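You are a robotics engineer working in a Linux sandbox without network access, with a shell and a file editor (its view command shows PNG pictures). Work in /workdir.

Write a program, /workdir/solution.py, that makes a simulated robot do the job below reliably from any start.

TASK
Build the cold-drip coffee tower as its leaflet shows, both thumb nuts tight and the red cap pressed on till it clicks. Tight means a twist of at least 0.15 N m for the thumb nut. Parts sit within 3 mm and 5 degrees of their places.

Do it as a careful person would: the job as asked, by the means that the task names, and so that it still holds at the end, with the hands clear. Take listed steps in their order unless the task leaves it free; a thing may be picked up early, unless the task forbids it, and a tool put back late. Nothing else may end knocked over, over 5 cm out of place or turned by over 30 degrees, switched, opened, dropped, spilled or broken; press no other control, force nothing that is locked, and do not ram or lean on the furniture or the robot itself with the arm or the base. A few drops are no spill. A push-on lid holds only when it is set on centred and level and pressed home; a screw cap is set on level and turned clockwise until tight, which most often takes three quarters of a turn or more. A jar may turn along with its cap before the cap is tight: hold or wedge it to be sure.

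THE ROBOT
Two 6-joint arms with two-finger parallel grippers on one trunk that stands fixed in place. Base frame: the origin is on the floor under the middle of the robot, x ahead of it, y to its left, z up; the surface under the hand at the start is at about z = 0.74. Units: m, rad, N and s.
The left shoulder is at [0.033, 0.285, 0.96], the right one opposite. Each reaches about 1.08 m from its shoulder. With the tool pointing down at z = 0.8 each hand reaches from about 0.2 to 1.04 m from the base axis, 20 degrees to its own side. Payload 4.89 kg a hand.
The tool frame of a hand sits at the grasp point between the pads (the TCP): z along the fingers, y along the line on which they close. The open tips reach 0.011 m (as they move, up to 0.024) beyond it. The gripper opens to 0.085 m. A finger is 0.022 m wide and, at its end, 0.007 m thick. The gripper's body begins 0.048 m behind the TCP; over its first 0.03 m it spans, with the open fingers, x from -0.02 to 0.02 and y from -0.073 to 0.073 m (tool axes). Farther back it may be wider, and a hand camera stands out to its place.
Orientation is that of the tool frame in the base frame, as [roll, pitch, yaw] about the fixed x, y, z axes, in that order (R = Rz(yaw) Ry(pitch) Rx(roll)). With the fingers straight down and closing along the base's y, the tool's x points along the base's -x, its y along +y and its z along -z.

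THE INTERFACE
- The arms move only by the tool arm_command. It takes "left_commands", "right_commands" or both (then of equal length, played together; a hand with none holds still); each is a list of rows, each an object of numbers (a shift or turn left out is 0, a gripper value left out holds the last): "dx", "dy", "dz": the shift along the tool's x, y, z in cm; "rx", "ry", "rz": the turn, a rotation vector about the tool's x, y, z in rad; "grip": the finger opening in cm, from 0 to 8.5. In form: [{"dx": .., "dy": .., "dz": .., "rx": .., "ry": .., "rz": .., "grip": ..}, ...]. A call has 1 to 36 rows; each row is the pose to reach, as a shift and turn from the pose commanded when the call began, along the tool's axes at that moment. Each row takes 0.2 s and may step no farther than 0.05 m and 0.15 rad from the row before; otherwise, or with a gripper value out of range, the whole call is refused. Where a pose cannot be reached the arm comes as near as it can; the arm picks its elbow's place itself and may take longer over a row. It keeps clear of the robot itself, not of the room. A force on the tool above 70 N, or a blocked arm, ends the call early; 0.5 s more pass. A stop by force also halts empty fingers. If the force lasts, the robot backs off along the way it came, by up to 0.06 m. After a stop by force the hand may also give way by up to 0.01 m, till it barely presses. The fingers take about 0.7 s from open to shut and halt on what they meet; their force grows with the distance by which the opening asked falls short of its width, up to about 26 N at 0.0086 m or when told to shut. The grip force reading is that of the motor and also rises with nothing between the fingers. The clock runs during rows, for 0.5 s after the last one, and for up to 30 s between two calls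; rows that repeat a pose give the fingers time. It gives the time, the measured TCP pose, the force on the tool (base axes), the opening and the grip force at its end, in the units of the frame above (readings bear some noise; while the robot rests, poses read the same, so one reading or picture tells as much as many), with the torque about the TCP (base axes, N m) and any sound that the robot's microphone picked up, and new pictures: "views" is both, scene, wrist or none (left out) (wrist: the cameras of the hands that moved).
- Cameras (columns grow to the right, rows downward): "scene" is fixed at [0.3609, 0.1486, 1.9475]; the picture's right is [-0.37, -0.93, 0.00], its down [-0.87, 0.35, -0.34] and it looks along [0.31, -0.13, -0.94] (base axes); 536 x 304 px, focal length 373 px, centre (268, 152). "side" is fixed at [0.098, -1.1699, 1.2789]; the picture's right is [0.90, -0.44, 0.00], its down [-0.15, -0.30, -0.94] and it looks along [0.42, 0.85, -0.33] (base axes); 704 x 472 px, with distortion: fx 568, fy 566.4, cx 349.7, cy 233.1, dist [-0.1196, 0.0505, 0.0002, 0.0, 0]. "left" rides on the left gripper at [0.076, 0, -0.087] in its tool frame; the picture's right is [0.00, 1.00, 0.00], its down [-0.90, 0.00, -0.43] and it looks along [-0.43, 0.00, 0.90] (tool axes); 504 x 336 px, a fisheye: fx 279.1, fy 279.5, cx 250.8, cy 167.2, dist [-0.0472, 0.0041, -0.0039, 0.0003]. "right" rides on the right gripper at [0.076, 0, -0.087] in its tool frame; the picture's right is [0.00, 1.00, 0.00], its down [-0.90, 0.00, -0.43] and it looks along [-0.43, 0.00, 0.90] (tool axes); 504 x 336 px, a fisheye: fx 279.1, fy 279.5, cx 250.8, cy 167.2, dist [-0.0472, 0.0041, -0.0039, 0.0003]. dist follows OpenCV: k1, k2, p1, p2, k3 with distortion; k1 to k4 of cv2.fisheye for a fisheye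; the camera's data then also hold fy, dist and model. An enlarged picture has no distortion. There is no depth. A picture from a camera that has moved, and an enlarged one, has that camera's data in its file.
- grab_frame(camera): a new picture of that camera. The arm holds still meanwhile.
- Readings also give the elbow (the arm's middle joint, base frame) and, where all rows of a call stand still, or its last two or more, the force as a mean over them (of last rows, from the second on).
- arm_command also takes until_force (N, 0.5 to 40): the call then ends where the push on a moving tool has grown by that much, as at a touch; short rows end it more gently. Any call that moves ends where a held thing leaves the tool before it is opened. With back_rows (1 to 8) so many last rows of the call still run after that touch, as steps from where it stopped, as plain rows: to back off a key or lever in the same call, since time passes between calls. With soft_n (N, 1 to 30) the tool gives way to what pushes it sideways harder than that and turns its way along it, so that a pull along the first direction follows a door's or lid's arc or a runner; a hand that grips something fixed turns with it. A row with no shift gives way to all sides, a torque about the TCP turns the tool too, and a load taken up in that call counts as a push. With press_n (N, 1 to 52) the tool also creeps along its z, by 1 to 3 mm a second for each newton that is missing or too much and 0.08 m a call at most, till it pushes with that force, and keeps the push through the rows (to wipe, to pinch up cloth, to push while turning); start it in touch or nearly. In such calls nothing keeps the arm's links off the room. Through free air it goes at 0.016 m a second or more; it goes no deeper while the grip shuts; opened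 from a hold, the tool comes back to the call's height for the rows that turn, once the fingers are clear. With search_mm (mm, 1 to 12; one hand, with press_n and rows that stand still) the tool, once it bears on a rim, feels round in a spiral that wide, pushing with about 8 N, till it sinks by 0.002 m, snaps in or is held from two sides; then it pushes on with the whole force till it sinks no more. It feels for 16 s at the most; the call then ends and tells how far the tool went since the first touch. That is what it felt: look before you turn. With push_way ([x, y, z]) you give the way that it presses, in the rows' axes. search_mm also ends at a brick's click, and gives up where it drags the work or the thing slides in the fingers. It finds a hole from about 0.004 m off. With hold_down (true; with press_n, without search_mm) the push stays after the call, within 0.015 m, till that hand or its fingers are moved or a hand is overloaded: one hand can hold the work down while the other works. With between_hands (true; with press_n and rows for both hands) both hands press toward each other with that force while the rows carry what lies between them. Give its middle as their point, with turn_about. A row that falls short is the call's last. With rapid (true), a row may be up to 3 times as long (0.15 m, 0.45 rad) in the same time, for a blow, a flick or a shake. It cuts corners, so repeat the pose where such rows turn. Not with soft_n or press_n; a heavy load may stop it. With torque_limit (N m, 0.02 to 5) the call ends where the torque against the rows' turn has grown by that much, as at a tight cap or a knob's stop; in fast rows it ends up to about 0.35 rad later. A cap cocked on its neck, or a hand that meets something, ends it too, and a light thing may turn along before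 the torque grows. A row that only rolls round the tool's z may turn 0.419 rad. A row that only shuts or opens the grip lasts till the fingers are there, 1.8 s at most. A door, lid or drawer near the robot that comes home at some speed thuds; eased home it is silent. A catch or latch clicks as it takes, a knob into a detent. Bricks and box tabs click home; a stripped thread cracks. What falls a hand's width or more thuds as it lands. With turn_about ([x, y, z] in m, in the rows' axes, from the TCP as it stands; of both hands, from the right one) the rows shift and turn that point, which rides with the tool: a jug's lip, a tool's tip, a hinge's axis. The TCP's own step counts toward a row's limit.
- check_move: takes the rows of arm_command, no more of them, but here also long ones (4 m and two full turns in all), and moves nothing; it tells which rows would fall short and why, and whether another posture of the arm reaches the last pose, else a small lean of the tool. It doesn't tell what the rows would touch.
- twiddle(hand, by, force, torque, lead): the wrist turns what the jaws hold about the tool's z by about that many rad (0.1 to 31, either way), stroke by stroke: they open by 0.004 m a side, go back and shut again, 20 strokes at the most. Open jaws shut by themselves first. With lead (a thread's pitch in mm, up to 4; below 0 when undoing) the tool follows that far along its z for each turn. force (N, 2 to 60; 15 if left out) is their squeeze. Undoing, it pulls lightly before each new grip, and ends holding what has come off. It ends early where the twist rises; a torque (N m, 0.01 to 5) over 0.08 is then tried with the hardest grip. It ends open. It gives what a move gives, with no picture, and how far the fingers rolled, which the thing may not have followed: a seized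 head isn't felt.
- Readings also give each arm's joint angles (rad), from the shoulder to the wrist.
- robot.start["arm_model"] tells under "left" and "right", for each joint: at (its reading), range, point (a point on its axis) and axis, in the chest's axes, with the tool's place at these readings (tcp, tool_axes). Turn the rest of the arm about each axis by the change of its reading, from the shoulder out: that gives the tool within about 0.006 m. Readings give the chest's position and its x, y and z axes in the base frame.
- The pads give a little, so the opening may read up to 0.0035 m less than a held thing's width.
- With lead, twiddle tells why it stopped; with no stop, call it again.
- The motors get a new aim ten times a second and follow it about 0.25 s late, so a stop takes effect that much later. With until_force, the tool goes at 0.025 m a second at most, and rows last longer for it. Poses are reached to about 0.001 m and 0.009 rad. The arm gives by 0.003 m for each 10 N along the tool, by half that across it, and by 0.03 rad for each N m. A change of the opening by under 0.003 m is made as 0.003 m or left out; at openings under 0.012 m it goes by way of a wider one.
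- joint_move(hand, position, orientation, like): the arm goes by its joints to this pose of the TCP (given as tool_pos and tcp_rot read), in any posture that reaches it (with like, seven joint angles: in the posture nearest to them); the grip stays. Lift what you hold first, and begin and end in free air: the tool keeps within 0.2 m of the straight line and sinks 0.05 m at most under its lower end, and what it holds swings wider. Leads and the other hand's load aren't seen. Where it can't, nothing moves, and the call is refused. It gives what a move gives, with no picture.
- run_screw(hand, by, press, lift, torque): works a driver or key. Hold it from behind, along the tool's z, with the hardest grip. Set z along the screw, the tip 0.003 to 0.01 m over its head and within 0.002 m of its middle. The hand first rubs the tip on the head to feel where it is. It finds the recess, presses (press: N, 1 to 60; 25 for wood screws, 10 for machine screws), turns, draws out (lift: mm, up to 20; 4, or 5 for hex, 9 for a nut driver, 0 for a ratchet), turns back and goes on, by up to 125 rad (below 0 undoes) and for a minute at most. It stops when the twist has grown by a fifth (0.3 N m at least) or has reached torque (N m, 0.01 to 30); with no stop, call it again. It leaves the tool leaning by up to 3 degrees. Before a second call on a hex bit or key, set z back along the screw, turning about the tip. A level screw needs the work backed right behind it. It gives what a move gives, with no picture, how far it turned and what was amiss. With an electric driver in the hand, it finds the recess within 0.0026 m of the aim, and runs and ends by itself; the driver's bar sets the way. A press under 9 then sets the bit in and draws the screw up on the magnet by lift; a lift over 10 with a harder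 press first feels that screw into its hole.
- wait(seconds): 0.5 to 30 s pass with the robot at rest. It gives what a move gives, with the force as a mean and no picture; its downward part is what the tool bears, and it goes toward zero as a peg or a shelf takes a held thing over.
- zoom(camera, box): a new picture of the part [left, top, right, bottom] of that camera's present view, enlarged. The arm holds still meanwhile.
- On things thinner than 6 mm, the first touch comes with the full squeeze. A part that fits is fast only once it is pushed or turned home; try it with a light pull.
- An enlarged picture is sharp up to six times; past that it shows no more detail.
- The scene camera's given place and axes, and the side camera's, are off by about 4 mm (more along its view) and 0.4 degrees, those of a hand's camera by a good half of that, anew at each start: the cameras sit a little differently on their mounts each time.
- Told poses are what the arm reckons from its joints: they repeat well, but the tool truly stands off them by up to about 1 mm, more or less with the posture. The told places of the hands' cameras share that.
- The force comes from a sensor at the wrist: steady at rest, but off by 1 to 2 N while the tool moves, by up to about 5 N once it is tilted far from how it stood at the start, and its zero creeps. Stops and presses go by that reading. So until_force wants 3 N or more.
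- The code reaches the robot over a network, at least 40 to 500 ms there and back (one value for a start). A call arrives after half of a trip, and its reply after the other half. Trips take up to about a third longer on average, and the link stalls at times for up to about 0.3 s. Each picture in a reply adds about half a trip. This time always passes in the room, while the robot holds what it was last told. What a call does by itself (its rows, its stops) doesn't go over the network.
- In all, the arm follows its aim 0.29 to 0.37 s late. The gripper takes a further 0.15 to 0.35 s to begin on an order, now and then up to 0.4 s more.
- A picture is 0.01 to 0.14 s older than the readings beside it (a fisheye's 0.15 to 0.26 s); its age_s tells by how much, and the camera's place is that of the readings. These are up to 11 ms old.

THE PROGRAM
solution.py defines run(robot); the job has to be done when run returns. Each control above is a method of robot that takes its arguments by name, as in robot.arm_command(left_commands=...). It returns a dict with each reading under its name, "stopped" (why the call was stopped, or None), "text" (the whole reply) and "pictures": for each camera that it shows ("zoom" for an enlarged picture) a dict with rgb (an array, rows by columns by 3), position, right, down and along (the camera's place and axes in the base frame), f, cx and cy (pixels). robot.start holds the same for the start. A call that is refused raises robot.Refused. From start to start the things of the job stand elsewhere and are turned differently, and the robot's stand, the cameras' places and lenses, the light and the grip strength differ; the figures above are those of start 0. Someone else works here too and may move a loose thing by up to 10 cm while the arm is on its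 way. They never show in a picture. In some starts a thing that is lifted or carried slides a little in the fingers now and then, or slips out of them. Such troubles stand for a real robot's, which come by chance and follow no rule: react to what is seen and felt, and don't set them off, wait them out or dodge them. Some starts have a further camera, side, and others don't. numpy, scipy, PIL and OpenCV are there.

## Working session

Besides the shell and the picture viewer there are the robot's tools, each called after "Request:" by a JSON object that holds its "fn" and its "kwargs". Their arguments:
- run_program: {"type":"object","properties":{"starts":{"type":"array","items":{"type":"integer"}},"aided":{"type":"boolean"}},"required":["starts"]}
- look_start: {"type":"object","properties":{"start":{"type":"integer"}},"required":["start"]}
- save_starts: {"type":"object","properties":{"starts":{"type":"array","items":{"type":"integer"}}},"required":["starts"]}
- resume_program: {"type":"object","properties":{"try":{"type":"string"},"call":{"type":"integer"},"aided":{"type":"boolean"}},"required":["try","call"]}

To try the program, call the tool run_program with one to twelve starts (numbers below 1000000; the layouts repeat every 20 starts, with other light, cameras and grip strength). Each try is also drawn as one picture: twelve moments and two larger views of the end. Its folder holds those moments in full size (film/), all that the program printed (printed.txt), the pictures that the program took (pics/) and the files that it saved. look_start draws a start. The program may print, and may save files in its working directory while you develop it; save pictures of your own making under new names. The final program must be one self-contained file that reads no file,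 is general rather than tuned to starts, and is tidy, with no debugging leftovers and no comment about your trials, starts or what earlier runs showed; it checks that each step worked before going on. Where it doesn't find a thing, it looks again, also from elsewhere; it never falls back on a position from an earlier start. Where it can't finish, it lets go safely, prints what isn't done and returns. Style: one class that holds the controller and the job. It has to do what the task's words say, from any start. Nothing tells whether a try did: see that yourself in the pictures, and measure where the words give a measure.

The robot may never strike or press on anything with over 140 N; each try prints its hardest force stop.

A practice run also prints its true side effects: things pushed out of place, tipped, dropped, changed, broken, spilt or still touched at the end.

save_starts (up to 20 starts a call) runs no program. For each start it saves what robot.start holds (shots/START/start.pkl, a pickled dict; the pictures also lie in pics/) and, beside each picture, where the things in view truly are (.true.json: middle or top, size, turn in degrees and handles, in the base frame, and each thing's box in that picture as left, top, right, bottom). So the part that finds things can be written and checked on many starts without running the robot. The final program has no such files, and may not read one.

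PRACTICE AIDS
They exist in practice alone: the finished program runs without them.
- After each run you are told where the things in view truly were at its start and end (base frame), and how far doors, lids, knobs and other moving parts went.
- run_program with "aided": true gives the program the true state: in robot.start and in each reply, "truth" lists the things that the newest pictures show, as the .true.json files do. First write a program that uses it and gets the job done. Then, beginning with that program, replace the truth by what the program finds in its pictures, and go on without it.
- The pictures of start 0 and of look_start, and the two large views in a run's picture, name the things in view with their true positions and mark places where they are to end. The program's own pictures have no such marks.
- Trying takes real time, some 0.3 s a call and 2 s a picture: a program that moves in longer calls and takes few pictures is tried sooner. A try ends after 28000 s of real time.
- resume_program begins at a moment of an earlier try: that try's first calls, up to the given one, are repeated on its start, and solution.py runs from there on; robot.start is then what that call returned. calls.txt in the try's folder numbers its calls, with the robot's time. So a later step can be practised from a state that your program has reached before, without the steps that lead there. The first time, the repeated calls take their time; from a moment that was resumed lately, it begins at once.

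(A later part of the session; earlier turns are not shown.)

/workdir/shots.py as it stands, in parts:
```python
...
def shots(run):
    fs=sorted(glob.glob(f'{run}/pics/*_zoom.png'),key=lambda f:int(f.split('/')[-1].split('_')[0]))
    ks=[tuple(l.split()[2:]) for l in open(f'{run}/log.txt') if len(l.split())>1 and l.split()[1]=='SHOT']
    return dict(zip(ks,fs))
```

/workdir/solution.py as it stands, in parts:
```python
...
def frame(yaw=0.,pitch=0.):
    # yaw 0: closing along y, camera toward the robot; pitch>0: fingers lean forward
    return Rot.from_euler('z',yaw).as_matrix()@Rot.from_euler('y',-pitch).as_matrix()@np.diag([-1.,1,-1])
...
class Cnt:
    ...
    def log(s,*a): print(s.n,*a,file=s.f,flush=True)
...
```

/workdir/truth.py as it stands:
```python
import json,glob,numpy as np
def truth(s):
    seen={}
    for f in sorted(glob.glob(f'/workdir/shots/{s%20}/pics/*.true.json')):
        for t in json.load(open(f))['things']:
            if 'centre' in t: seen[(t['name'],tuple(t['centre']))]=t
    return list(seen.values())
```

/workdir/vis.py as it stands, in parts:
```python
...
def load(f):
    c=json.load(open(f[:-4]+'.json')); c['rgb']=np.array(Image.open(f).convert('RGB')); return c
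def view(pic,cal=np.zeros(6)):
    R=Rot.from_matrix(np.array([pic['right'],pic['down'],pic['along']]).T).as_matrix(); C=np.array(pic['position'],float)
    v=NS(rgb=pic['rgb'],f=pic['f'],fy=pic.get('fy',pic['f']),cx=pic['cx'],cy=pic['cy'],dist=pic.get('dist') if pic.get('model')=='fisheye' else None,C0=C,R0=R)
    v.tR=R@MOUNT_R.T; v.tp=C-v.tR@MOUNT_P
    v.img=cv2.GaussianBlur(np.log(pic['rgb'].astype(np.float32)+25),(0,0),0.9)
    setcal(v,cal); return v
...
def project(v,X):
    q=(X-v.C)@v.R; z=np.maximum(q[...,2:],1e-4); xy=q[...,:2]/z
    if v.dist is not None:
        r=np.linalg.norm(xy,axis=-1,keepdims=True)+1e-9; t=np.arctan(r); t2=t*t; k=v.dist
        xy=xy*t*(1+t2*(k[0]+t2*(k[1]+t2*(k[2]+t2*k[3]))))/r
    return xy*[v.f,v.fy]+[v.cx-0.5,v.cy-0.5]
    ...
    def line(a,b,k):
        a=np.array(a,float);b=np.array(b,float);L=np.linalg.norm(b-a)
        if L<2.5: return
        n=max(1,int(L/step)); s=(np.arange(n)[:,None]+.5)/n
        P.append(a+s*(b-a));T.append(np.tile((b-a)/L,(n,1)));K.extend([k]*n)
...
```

View /workdir/pics/a.png

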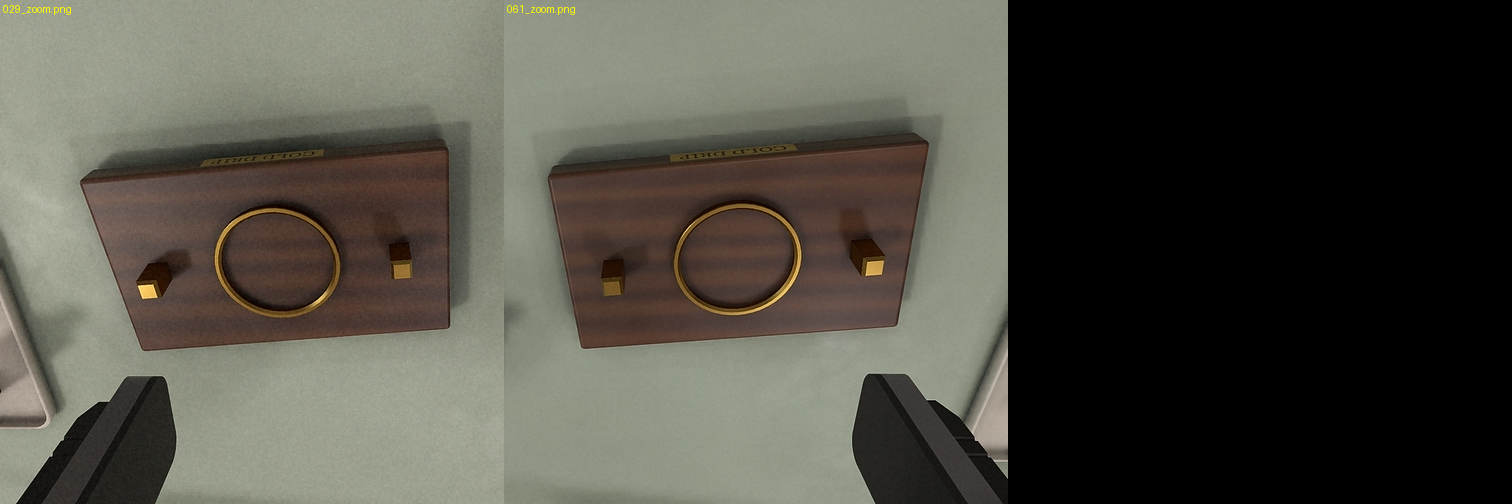

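```bash
cd /workdir && cat > ortho.py <<'E'
from vis import *; from shots import shots
import sys
def ortho(v,z,x0,x1,y0,y1,c=0.001):
    X,Y=np.meshgrid(np.arange(x1,x0,-c),np.arange(y1,y0,-c),indexing='ij')
    uv=project(v,np.dstack([X,Y,0*X+z])).astype(np.float32)
    return cv2.remap(v.rgb,uv[...,0],uv[...,1],cv2.INTER_LINEAR)
if __name__=='__main__':
  rows=[]
  for s in (0,15):
    S=shots(f'runs/009_start{s}'); row=[]
    for h,(y0,y1) in(('left',(0.1,0.7)),('right',(-0.6,0.0))):
        a=0
        for i,j in((1,3),(1,2),(1,0),(1,1)):
            o=ortho(view(load(S[h,'survey',str(i),str(j)])),0.752,0.42,1.04,y0,y1); a=np.where(o.any(2)[...,None],o,a)
        row.append(a)
    rows.append(np.hstack(row))
  Image.fromarray(np.vstack(rows).astype(np.uint8)).save('pics/a.png')
E
python ortho.py
```

```text
(no output)
```

View /workdir/pics/a.png

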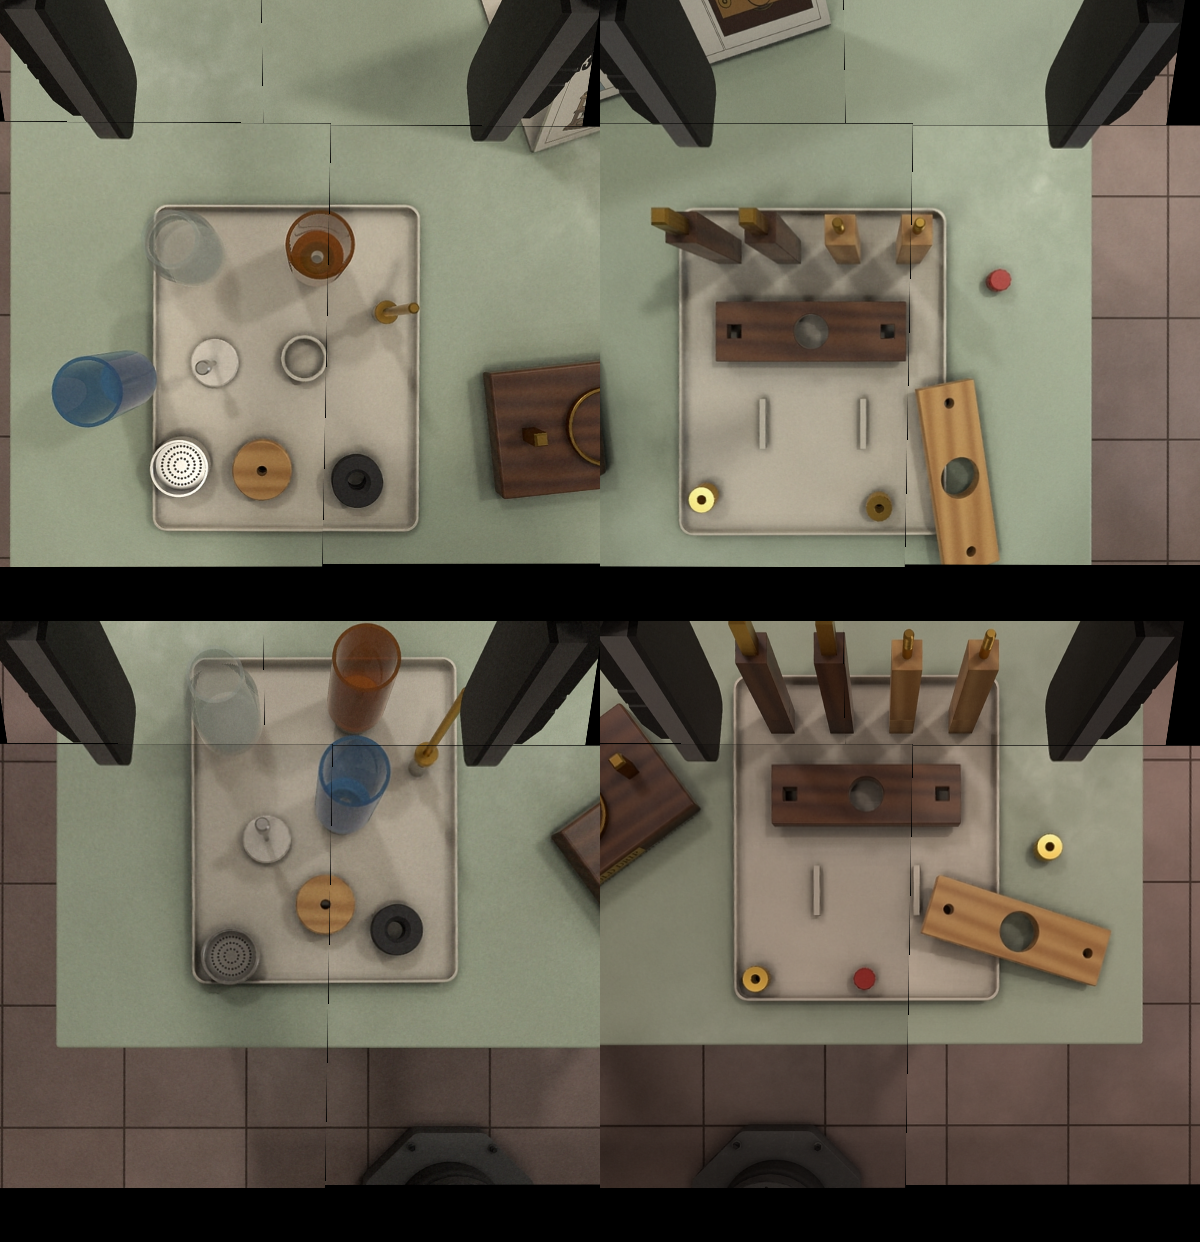

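```bash
cd /workdir && python -c "
from ortho import *
from truth import truth
ims=[]
for s in range(20):
    c=load(f'shots/{s}/pics/000_scene.png'); v=view(c)
    o=ortho(v,0.74,0.35,1.35,-0.7,0.8,0.004).copy()
    cv2.putText(o,str(s),(2,14),0,0.5,(255,255,0))
    for x in (0.6,0.8,1.0,1.2): cv2.line(o,(0,int((1.35-x)/.004)),(12,int((1.35-x)/.004)),(255,0,0))
    ims.append(o)
Image.fromarray(np.vstack([np.hstack(ims[i:i+4]) for i in range(0,20,4)])).save('pics/a.png')
"
```

```text
(no output)
```

View /workdir/pics/a.png

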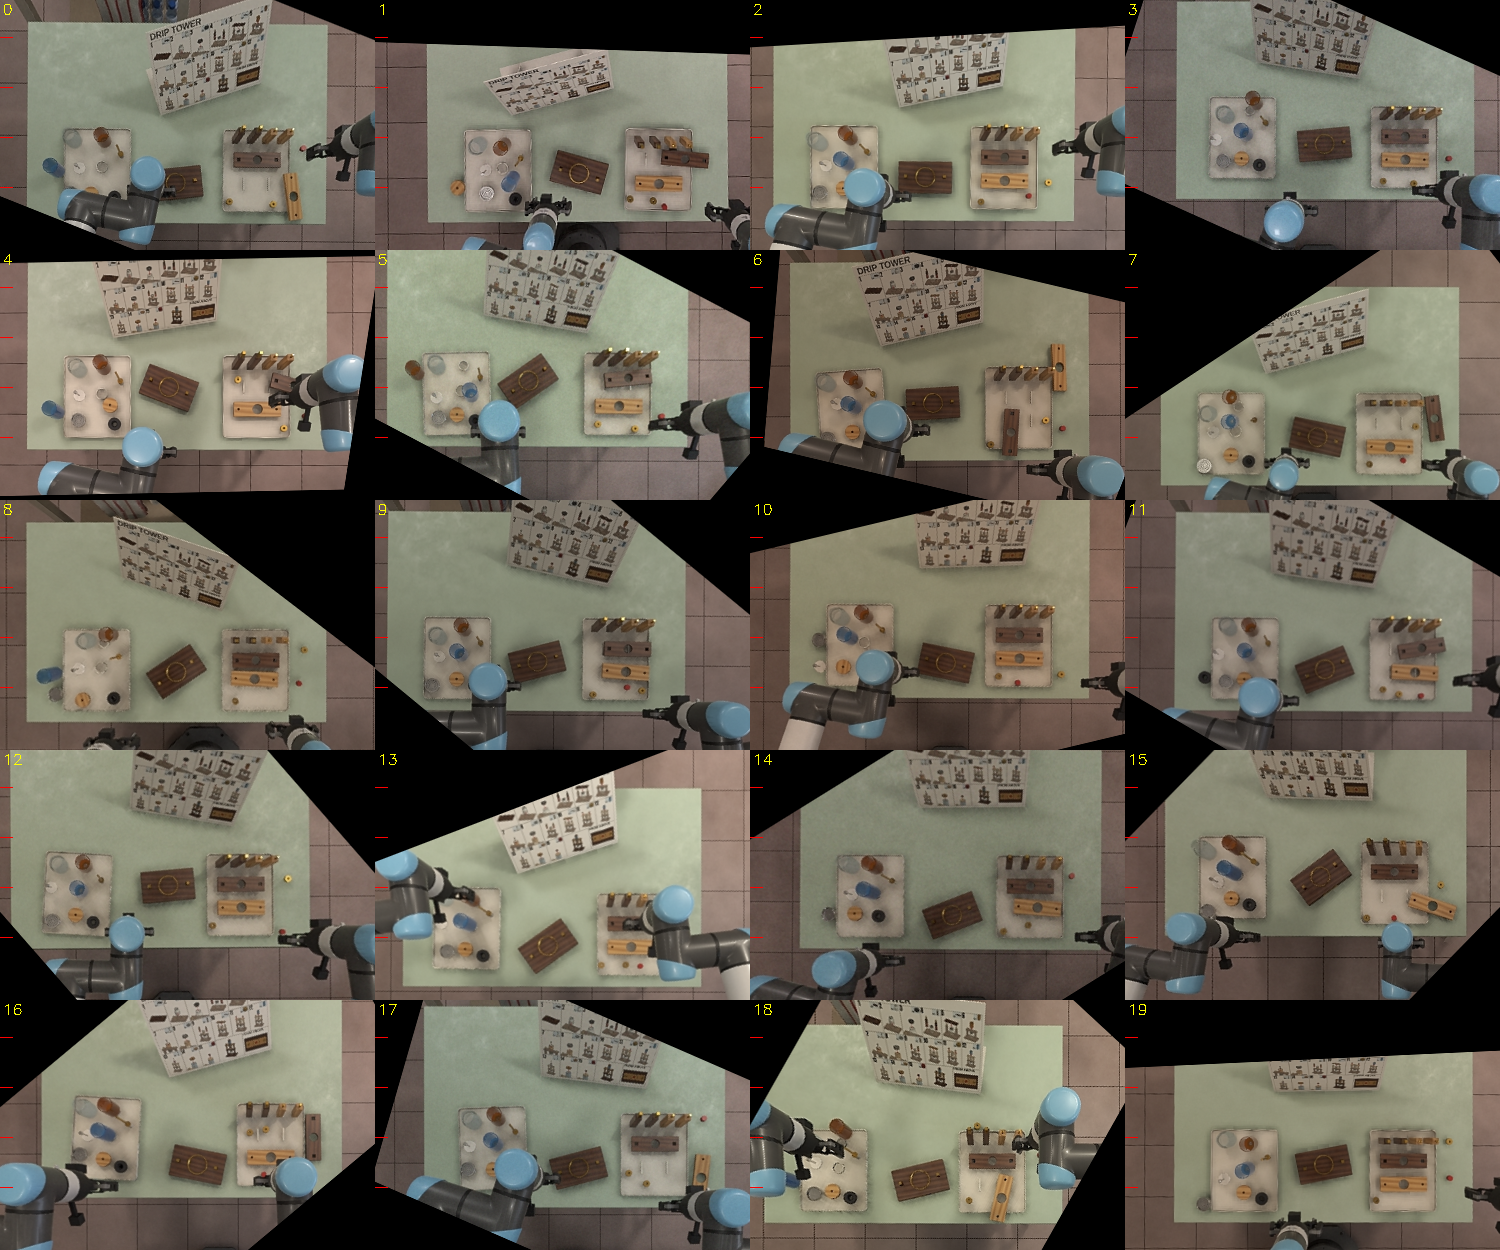

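```bash
cd /workdir
cat > core.py <<'E'
"""Builds the cold-drip coffee tower of the leaflet, guided by the two hand cameras.

Every part is known by its shape. Its pose comes from laying that shape's edges on enlarged
pictures; grasps and paths are planned on a height map of all things found. Poses are 4 x 4
matrices in the robot's base frame, in metres; shapes are drawn in millimetres.
"""
from types import SimpleNamespace as Record

import cv2
import numpy as np
from scipy import fft, ndimage, optimize
from scipy.spatial.transform import Rotation

MM = 1e-3
TABLE = 0.74
SIDES = {'left': 1, 'right': -1}
CAMERA = np.array([[0, -0.9026, -0.4305, 0.0755], [1, 0, 0, 0],
                   [0, -0.4305, 0.9026, -0.0877], [0, 0, 0, 1]])
DOWN = np.diag([-1.0, 1, -1, 1])


def lathed(*profile, x=0):
    """A round piece about the upright through x, from (radius, height) pairs."""
    return Record(round=True, x=x, stretch=0, profile=np.array(profile, float))


def squared(*profile, x=0, stretch=0):
    """A square piece from (half width, height) pairs, drawn out along x by stretch."""
    return Record(round=False, x=x, stretch=stretch, profile=np.array(profile, float))


# A piece with one pair only is the rim of a hole.
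SHAPES = {
    'tray': [squared((133, 0), (133, 12), stretch=30), squared((129.5, 12), stretch=30)],
    'base': [squared((62, 0), (62, 21), stretch=43), lathed((37, 21), (37, 26)), lathed((34, 26)),
             *[squared((6, 21), (6, 44), (4.5, 46), x=x) for x in (70, -70)]],
    'carafe': [lathed((33, 0), (33, 49), (24, 64.5), (24, 80)), lathed((21, 80))],
    'collar': [lathed((20.4, 0), (20.4, 8), (25, 8), (25, 19)), lathed((13, 19))],
    'lower post': [squared((12, 0), (12, 108), (6, 108), (6, 140), (4.5, 142))],
    'dark shelf': [squared((29, 0), (29, 12), stretch=63), lathed((17.3, 12)),
                   *[squared((7.2, 12), x=x) for x in (70, -70)]],
    'amber glass': [lathed((16.5, 0), (16.5, 22.3), (28, 22.3), (28, 88)), lathed((25, 88))],
    'filter': [lathed((24, 0), (24, 5), (2.5, 5), (2.5, 43.7), (6.5, 43.7), (6.5, 57))],
    'spreader': [lathed((24.4, 0), (24.4, 7), (28, 7), (28, 20)), lathed((25.7, 20))],
    'upper post': [squared((12, 0), (12, 101.5)), lathed((4, 101.5), (4, 122), (3, 123))],
    'pale shelf': [squared((29, 0), (29, 12), stretch=63), lathed((19.8, 12)),
                   *[lathed((5.2, 12), x=x) for x in (70, -70)]],
    'nut': [lathed((9, 0), (9, 4), (12.7, 4), (12.7, 15.6)), lathed((4.8, 16))],
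    'blue glass': [lathed((19, 0), (19, 22.5), (28, 22.5), (28, 102)), lathed((25, 102))],
    'valve': [lathed((5.4, 0), (5.4, 28), (11, 28), (11, 32.7), (4, 32.7), (4, 129.5))],
    'lid': [lathed((24.4, 0), (24.4, 7.5), (29, 7.5), (29, 16.5), (27.8, 18)), lathed((5, 18))],
    'cap': [lathed((10, 0), (10, 16))],
}


def shift(x=0.0, y=0.0, z=0.0):
    pose = np.eye(4)
    pose[:3, 3] = x, y, z
    return pose


def turn(x=0.0, y=0.0, z=0.0):
    pose = np.eye(4)
    pose[:3, :3] = Rotation.from_rotvec([x, y, z]).as_matrix()
    return pose


def nudged(pose, change):
    """The pose shifted by change[:3] and turned about its origin by change[3:], in base axes."""
    moved = turn(*change[3:]) @ pose
    moved[:3, 3] = pose[:3, 3] + change[:3]
    return moved


def difference(pose, origin):
    """The change that nudges origin to pose."""
    spin = Rotation.from_matrix(pose[:3, :3] @ origin[:3, :3].T).as_rotvec()
    return np.r_[pose[:3, 3] - origin[:3, 3], spin]


def carried(pose, points):
    """Points of a pose's own frame in the outer one; pose may be a stack of poses."""
    return points @ np.swapaxes(pose[..., :3, :3], -1, -2) + pose[..., None, :3, 3]


def hand_pose(point, heading, lean=0.0):
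    """A tool that points down at point, camera behind, its fingers leaning toward heading."""
    return shift(*point) @ turn(z=heading) @ turn(y=-lean) @ DOWN


def fingertip(opening):
    """How far the fingertips reach beyond the tool point at this opening."""
    return np.sqrt(0.0572 ** 2 - (opening / 2 - 0.005) ** 2) - 0.0321


def hand_boxes(opening):
    """Low and high corners of the boxes that make up a hand, in the tool frame."""
    half, end = opening / 2 / MM, fingertip(opening) / MM
    finger = np.array([[(-11, half, end - 38), (11, half + 7, end)],
                       [(-8, half + 7, end - 38), (8, half + 14, end - 6)],
                       [(-14, half, end - 60), (14, half + 31, end - 40)]])
    body = [[(-20, -72, -95), (20, 72, -48)], [(-53, -38, -190), (38, 38, -88)],
            [(38, -15, -130), (97, 15, -88)], [(-60, -60, -300), (60, 60, -190)]]
    return np.sort(np.vstack([finger, finger * [1, -1, 1], body]), axis=1) * MM


def hand_points(opening):
    """Points all over a hand's surface, in the tool frame."""
    points = []
    for low, high in hand_boxes(opening):
        step = np.clip(np.max(high - low) / 12, 0.003, 0.008)
        axes = [np.linspace(a, b, int((b - a) / step) + 2) for a, b in zip(low, high)]
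        grid = np.stack(np.meshgrid(*axes), -1).reshape(-1, 3)
        points.append(grid[((grid == low) | (grid == high)).any(1)])
    return np.vstack(points)


def stroke(start, end, step):
    """Points along a straight edge, each with the edge's direction."""
    span = np.subtract(end, start)
    count = int(np.linalg.norm(span) / step) + 1
    points = start + (np.arange(count)[:, None] + 0.5) / count * span
    return np.c_[points, np.tile(span / (np.linalg.norm(span) + 1e-9), (count, 1))]


def corners(piece, radius, z):
    return [(piece.x + a * (radius + piece.stretch), b * radius, z)
            for a, b in ((1, 1), (-1, 1), (-1, -1), (1, -1))]


def girdle(piece, radius, z, step):
    """Points round a piece at one height, each with the edge's direction."""
    if not piece.round:
        ends = corners(piece, radius, z)
        return np.vstack([stroke(ends[i - 1], ends[i], step) for i in range(4)])
    angle = np.linspace(0, 2 * np.pi, max(12, int(2 * np.pi * radius / step)), endpoint=False)
    cos, sin = np.cos(angle), np.sin(angle)
    return np.c_[piece.x + radius * cos, radius * sin, 0 * cos + z, -sin, cos, 0 * cos]


def surface(shape, step):
    """Points all over a shape, its ends closed, in metres."""
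    rings = []
    for piece in shape:
        line = np.vstack([(0, piece.profile[0, 1]), piece.profile, (0, piece.profile[-1, 1])])
        for start, end in zip(line, line[1:]):
            for radius, z in np.linspace(start, end, int(np.hypot(*(end - start)) / step) + 2):
                rings.append(girdle(piece, radius, z, step)[:, :3])
    return np.vstack(rings) * MM


def hides(shape, points, eye):
    """Which points lie behind the shape for this eye; all in its own frame, in millimetres."""
    rays = (eye - points) / np.linalg.norm(eye - points, axis=1)[:, None]
    lengths = np.r_[0.5, 1, 2, 3.5, np.arange(5, 170, 5)][:, None]
    x, y, z = np.moveaxis(points[:, None] + rays[:, None] * lengths, 2, 0)
    hidden = np.zeros(len(points), bool)
    for piece in shape:
        radii, heights = piece.profile.T
        if len(radii) > 1:
            along = abs(x - piece.x) - piece.stretch
            out = np.hypot(along, y) if piece.round else np.maximum(along, abs(y))
            wall = np.interp(z, heights + 1e-6 * np.arange(len(radii)), radii)
            hidden |= ((out < wall - 0.12) & (z > heights[0] + 0.12)
                       & (z < heights[-1] - 0.12)).any(1)
    return hidden


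def outline(shape, eye, step):
    """The edges that this eye sees of a shape: points in metres, and their directions."""
    edges = []
    for piece in shape:
        edges += [girdle(piece, radius, z, step) for radius, z in piece.profile]
        for (r0, z0), (r1, z1) in zip(piece.profile, piece.profile[1:]):
            if z1 - z0 < 3:
                continue
            if not piece.round:
                edges += [stroke(a, b, step)
                          for a, b in zip(corners(piece, r0, z0), corners(piece, r1, z1))]
                continue
            away = np.hypot(eye[0] - piece.x, eye[1]) + 1e-6
            cosine = (r0 + (r1 - r0) * (eye[2] - z0) / (z1 - z0)) / away
            for side in (1, -1) if abs(cosine) < 1 else ():
                angle = np.arctan2(eye[1], eye[0] - piece.x) + side * np.arccos(cosine)
                cos, sin = np.cos(angle), np.sin(angle)
                edges.append(stroke((piece.x + r0 * cos, r0 * sin, z0),
                                    (piece.x + r1 * cos, r1 * sin, z1), step))
    edges = np.vstack(edges)
    edges = edges[~hides(shape, edges[:, :3], eye)]
    return edges[:, :3] * MM, edges[:, 3:]


def arm_state(hand, poses):
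    """The arm's spare reach and its wrist's roll at these tool poses."""
    side, along = SIDES[hand], poses[..., :3, 2]
    wrist = poses[..., :3, 3] - 0.242 * along - [0.06, 0.42 * side, 0.96]
    span = np.maximum(np.hypot(wrist[..., 0], wrist[..., 1]), 0.14)
    plane = np.arctan2(wrist[..., 1], wrist[..., 0]) + side * np.arcsin(0.134 / span)
    across = np.stack([-np.sin(plane), np.cos(plane), 0 * plane], -1)
    link = np.cross(along, across)
    link /= np.linalg.norm(link, axis=-1, keepdims=True)
    spare = 0.817 - np.linalg.norm(wrist - 0.1 * link + 0.134 * side * across, axis=-1)
    roll = np.arctan2((poses[..., :3, 1] * link).sum(-1), -(poses[..., :3, 0] * link).sum(-1))
    return spare, roll


def reachable(hand, poses, margin=0.012):
    spare, roll = arm_state(hand, poses)
    return (spare > margin) & (abs(roll) < 3.02 - 10 * margin)


class TowerBuilder:
    """The controller and the job."""

    def __init__(self, robot):
        self.robot = robot
        self.readings = dict(robot.start)
        self.mounts = {hand: np.eye(4) for hand in SIDES}
        self.things = []

    # ---- The robot ----

    def call(self, control, **arguments):
        reply = getattr(self.robot, control)(**arguments)
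        self.readings.update(reply)
        return reply

    def tool(self, hand):
        pose = shift(*self.readings[hand + '_tool_pos'])
        pose[:3, :3] = Rotation.from_euler('xyz', self.readings[hand + '_tcp_rot']).as_matrix()
        return pose

    def opening(self, hand):
        return float(np.clip(self.readings[hand + '_grip_width'], 0, 0.085))

    def follow(self, hand, poses, opening=None, **options):
        """Moves the tool through the poses, a row each; gives the reason if it was stopped."""
        for first in range(0, len(poses), 20):
            back, rows = np.linalg.inv(self.tool(hand)), []
            for pose in poses[first:first + 20]:
                step = difference(back @ pose, np.eye(4)) * [100, 100, 100, 1, 1, 1]
                rows.append(dict(zip(('dx', 'dy', 'dz', 'rx', 'ry', 'rz'), map(float, step))))
                if opening is not None:
                    rows[-1]['grip'] = float(opening * 100)
            stopped = self.call('arm_command', **{hand + '_commands': rows}, **options)['stopped']
            if stopped:
                return stopped
        return None

    def line(self, hand, goal):
        """Poses straight from the tool to goal, turning the way that the wrist allows."""
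        start = self.tool(hand)
        change = goal[:3, :3] @ start[:3, :3].T
        spin = np.arctan2(change[1, 0] - change[0, 1], change[0, 0] + change[1, 1])
        for spin in (spin, spin - np.copysign(2 * np.pi, spin)):
            rest = difference(turn(z=-spin) @ goal, start)[3:]
            way = goal[:3, 3] - start[:3, 3]
            count = int(max(np.linalg.norm(way) / 0.01, abs(spin) / 0.05, np.linalg.norm(rest) / 0.05))
            poses = np.array([nudged(nudged(start, np.r_[way, rest] * t), np.r_[0, 0, 0, 0, 0, spin * t])
                              for t in np.linspace(0, 1, count + 2)])
            if abs(np.diff(arm_state(hand, poses)[1])).max() < np.pi:
                break
        return poses

    def glide(self, hand, poses, opening=None):
        """Runs along densely set poses, easing in and out."""
        steps = np.array([difference(b, a) for a, b in zip(poses, poses[1:])])
        rows = np.maximum(np.linalg.norm(steps[:, :3], axis=1) / 0.04,
                          np.linalg.norm(steps[:, 3:], axis=1) / 0.125)
        passed = np.r_[0, np.cumsum(rows + 1e-9)]
        count = int(np.ceil(passed[-1])) + 2
        pace = np.minimum(np.minimum(np.arange(count) + 1, np.arange(count, 0, -1)), 2.5)
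        marks = np.interp(np.cumsum(pace) / pace.sum() * passed[-1], passed, np.arange(len(poses)))
        marks = np.minimum(marks, len(steps) - 1e-9)
        return self.follow(hand, [nudged(poses[int(m)], steps[int(m)] * (m % 1)) for m in marks], opening)

    # ---- Pictures ----

    def enlarge(self, hand, box):
        picture = self.call('zoom', camera=hand, box=[float(edge) for edge in box])['pictures']['zoom']
        return self.view(hand, picture)

    def view(self, hand, picture):
        told = shift(*picture['position'])
        axes = np.array([picture['right'], picture['down'], picture['along']]).T
        told[:3, :3] = Rotation.from_matrix(axes).as_matrix()
        lens = np.array([[picture['f'], 0, picture['cx'] - 0.5],
                         [0, picture.get('fy', picture['f']), picture['cy'] - 0.5], [0, 0, 1]])
        image = cv2.GaussianBlur(np.log(np.asarray(picture['rgb'], np.float32) + 25), (0, 0), 0.9)
        return Record(hand=hand, told=told, lens=lens, image=image, opening=self.opening(hand))

    def look(self, hand, points):
        """An enlarged picture that takes in these points."""
        camera = self.tool(hand) @ CAMERA
        rays = carried(np.linalg.inv(camera), points)
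        out = np.hypot(rays[:, 0], rays[:, 1]) + 1e-9
        angle = np.arctan2(out, rays[:, 2])
        pixels = rays[:, :2] * (279.3 * angle * (1 - 0.047 * angle ** 2) / out)[:, None] + [251, 167]
        low, high = pixels.min(0), pixels.max(0)
        half = np.minimum(max(np.max(high - low) / 2 + 12, 42), [252, 168])
        middle = np.clip((low + high) / 2, half, [504, 336] - half)
        return self.enlarge(hand, np.r_[middle - half, middle + half])
E
cat > dev_head.py <<'E'
E
cat > tail_collect.py <<'E'


def run(robot):
    import time
    t0=time.time(); b=TowerBuilder(robot); f=open('log.txt','w')
    T={t['name']:t for t in robot.start['truth']}
    def go(h,P,g=None):
        s=b.glide(h,b.line(h,P),g); print('go',h,s,np.round(difference(b.tool(h),P),4),np.round(arm_state(h,b.tool(h)),3),b.readings[h+'_joint angles'][-1],file=f)
    for h,s in SIDES.items(): go(h,hand_pose([.45,s*.45,1.1],0),0.085)
    B=T['drip tower base']; c=np.array(B['centre']); BP=shift(c[0],c[1],TABLE)@turn(z=np.radians(B['yaw']))
    for h,s in SIDES.items():
        for i in range(4):
            y=0.075+s*(0.475-0.15*i)
            go(h,hand_pose([(0.66,0.76)[i%2],y,1.08],s*np.pi/2))
            for j in range(2): b.enlarge(h,[56+196*j,0,252+196*j,196]); print(0,'SHOT',h,'survey',i,j,file=f)
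        out=np.arctan2(c[1]-0.42*s,c[0]-0.06)
        for i,(z,roll) in enumerate(((1.0,0),(0.88,0),(0.88,2.1),(0.88,-2.1))):
            for lean in np.arange(0,0.8,0.1):
                P=hand_pose([c[0],c[1],0.77],out,lean)@shift(z=0.77-z)@turn(z=roll)
                if reachable(h,P): break
            go(h,P); b.look(h,carried(BP,surface(SHAPES['base'],20))); print(0,'SHOT',h,'cal',i,file=f)
        go(h,hand_pose([.45,s*.45,1.1],0))
    print(round(time.time()-t0))
E
cat core.py tail_collect.py > solution.py; python -c "import solution"
```

```text
(no output)
```

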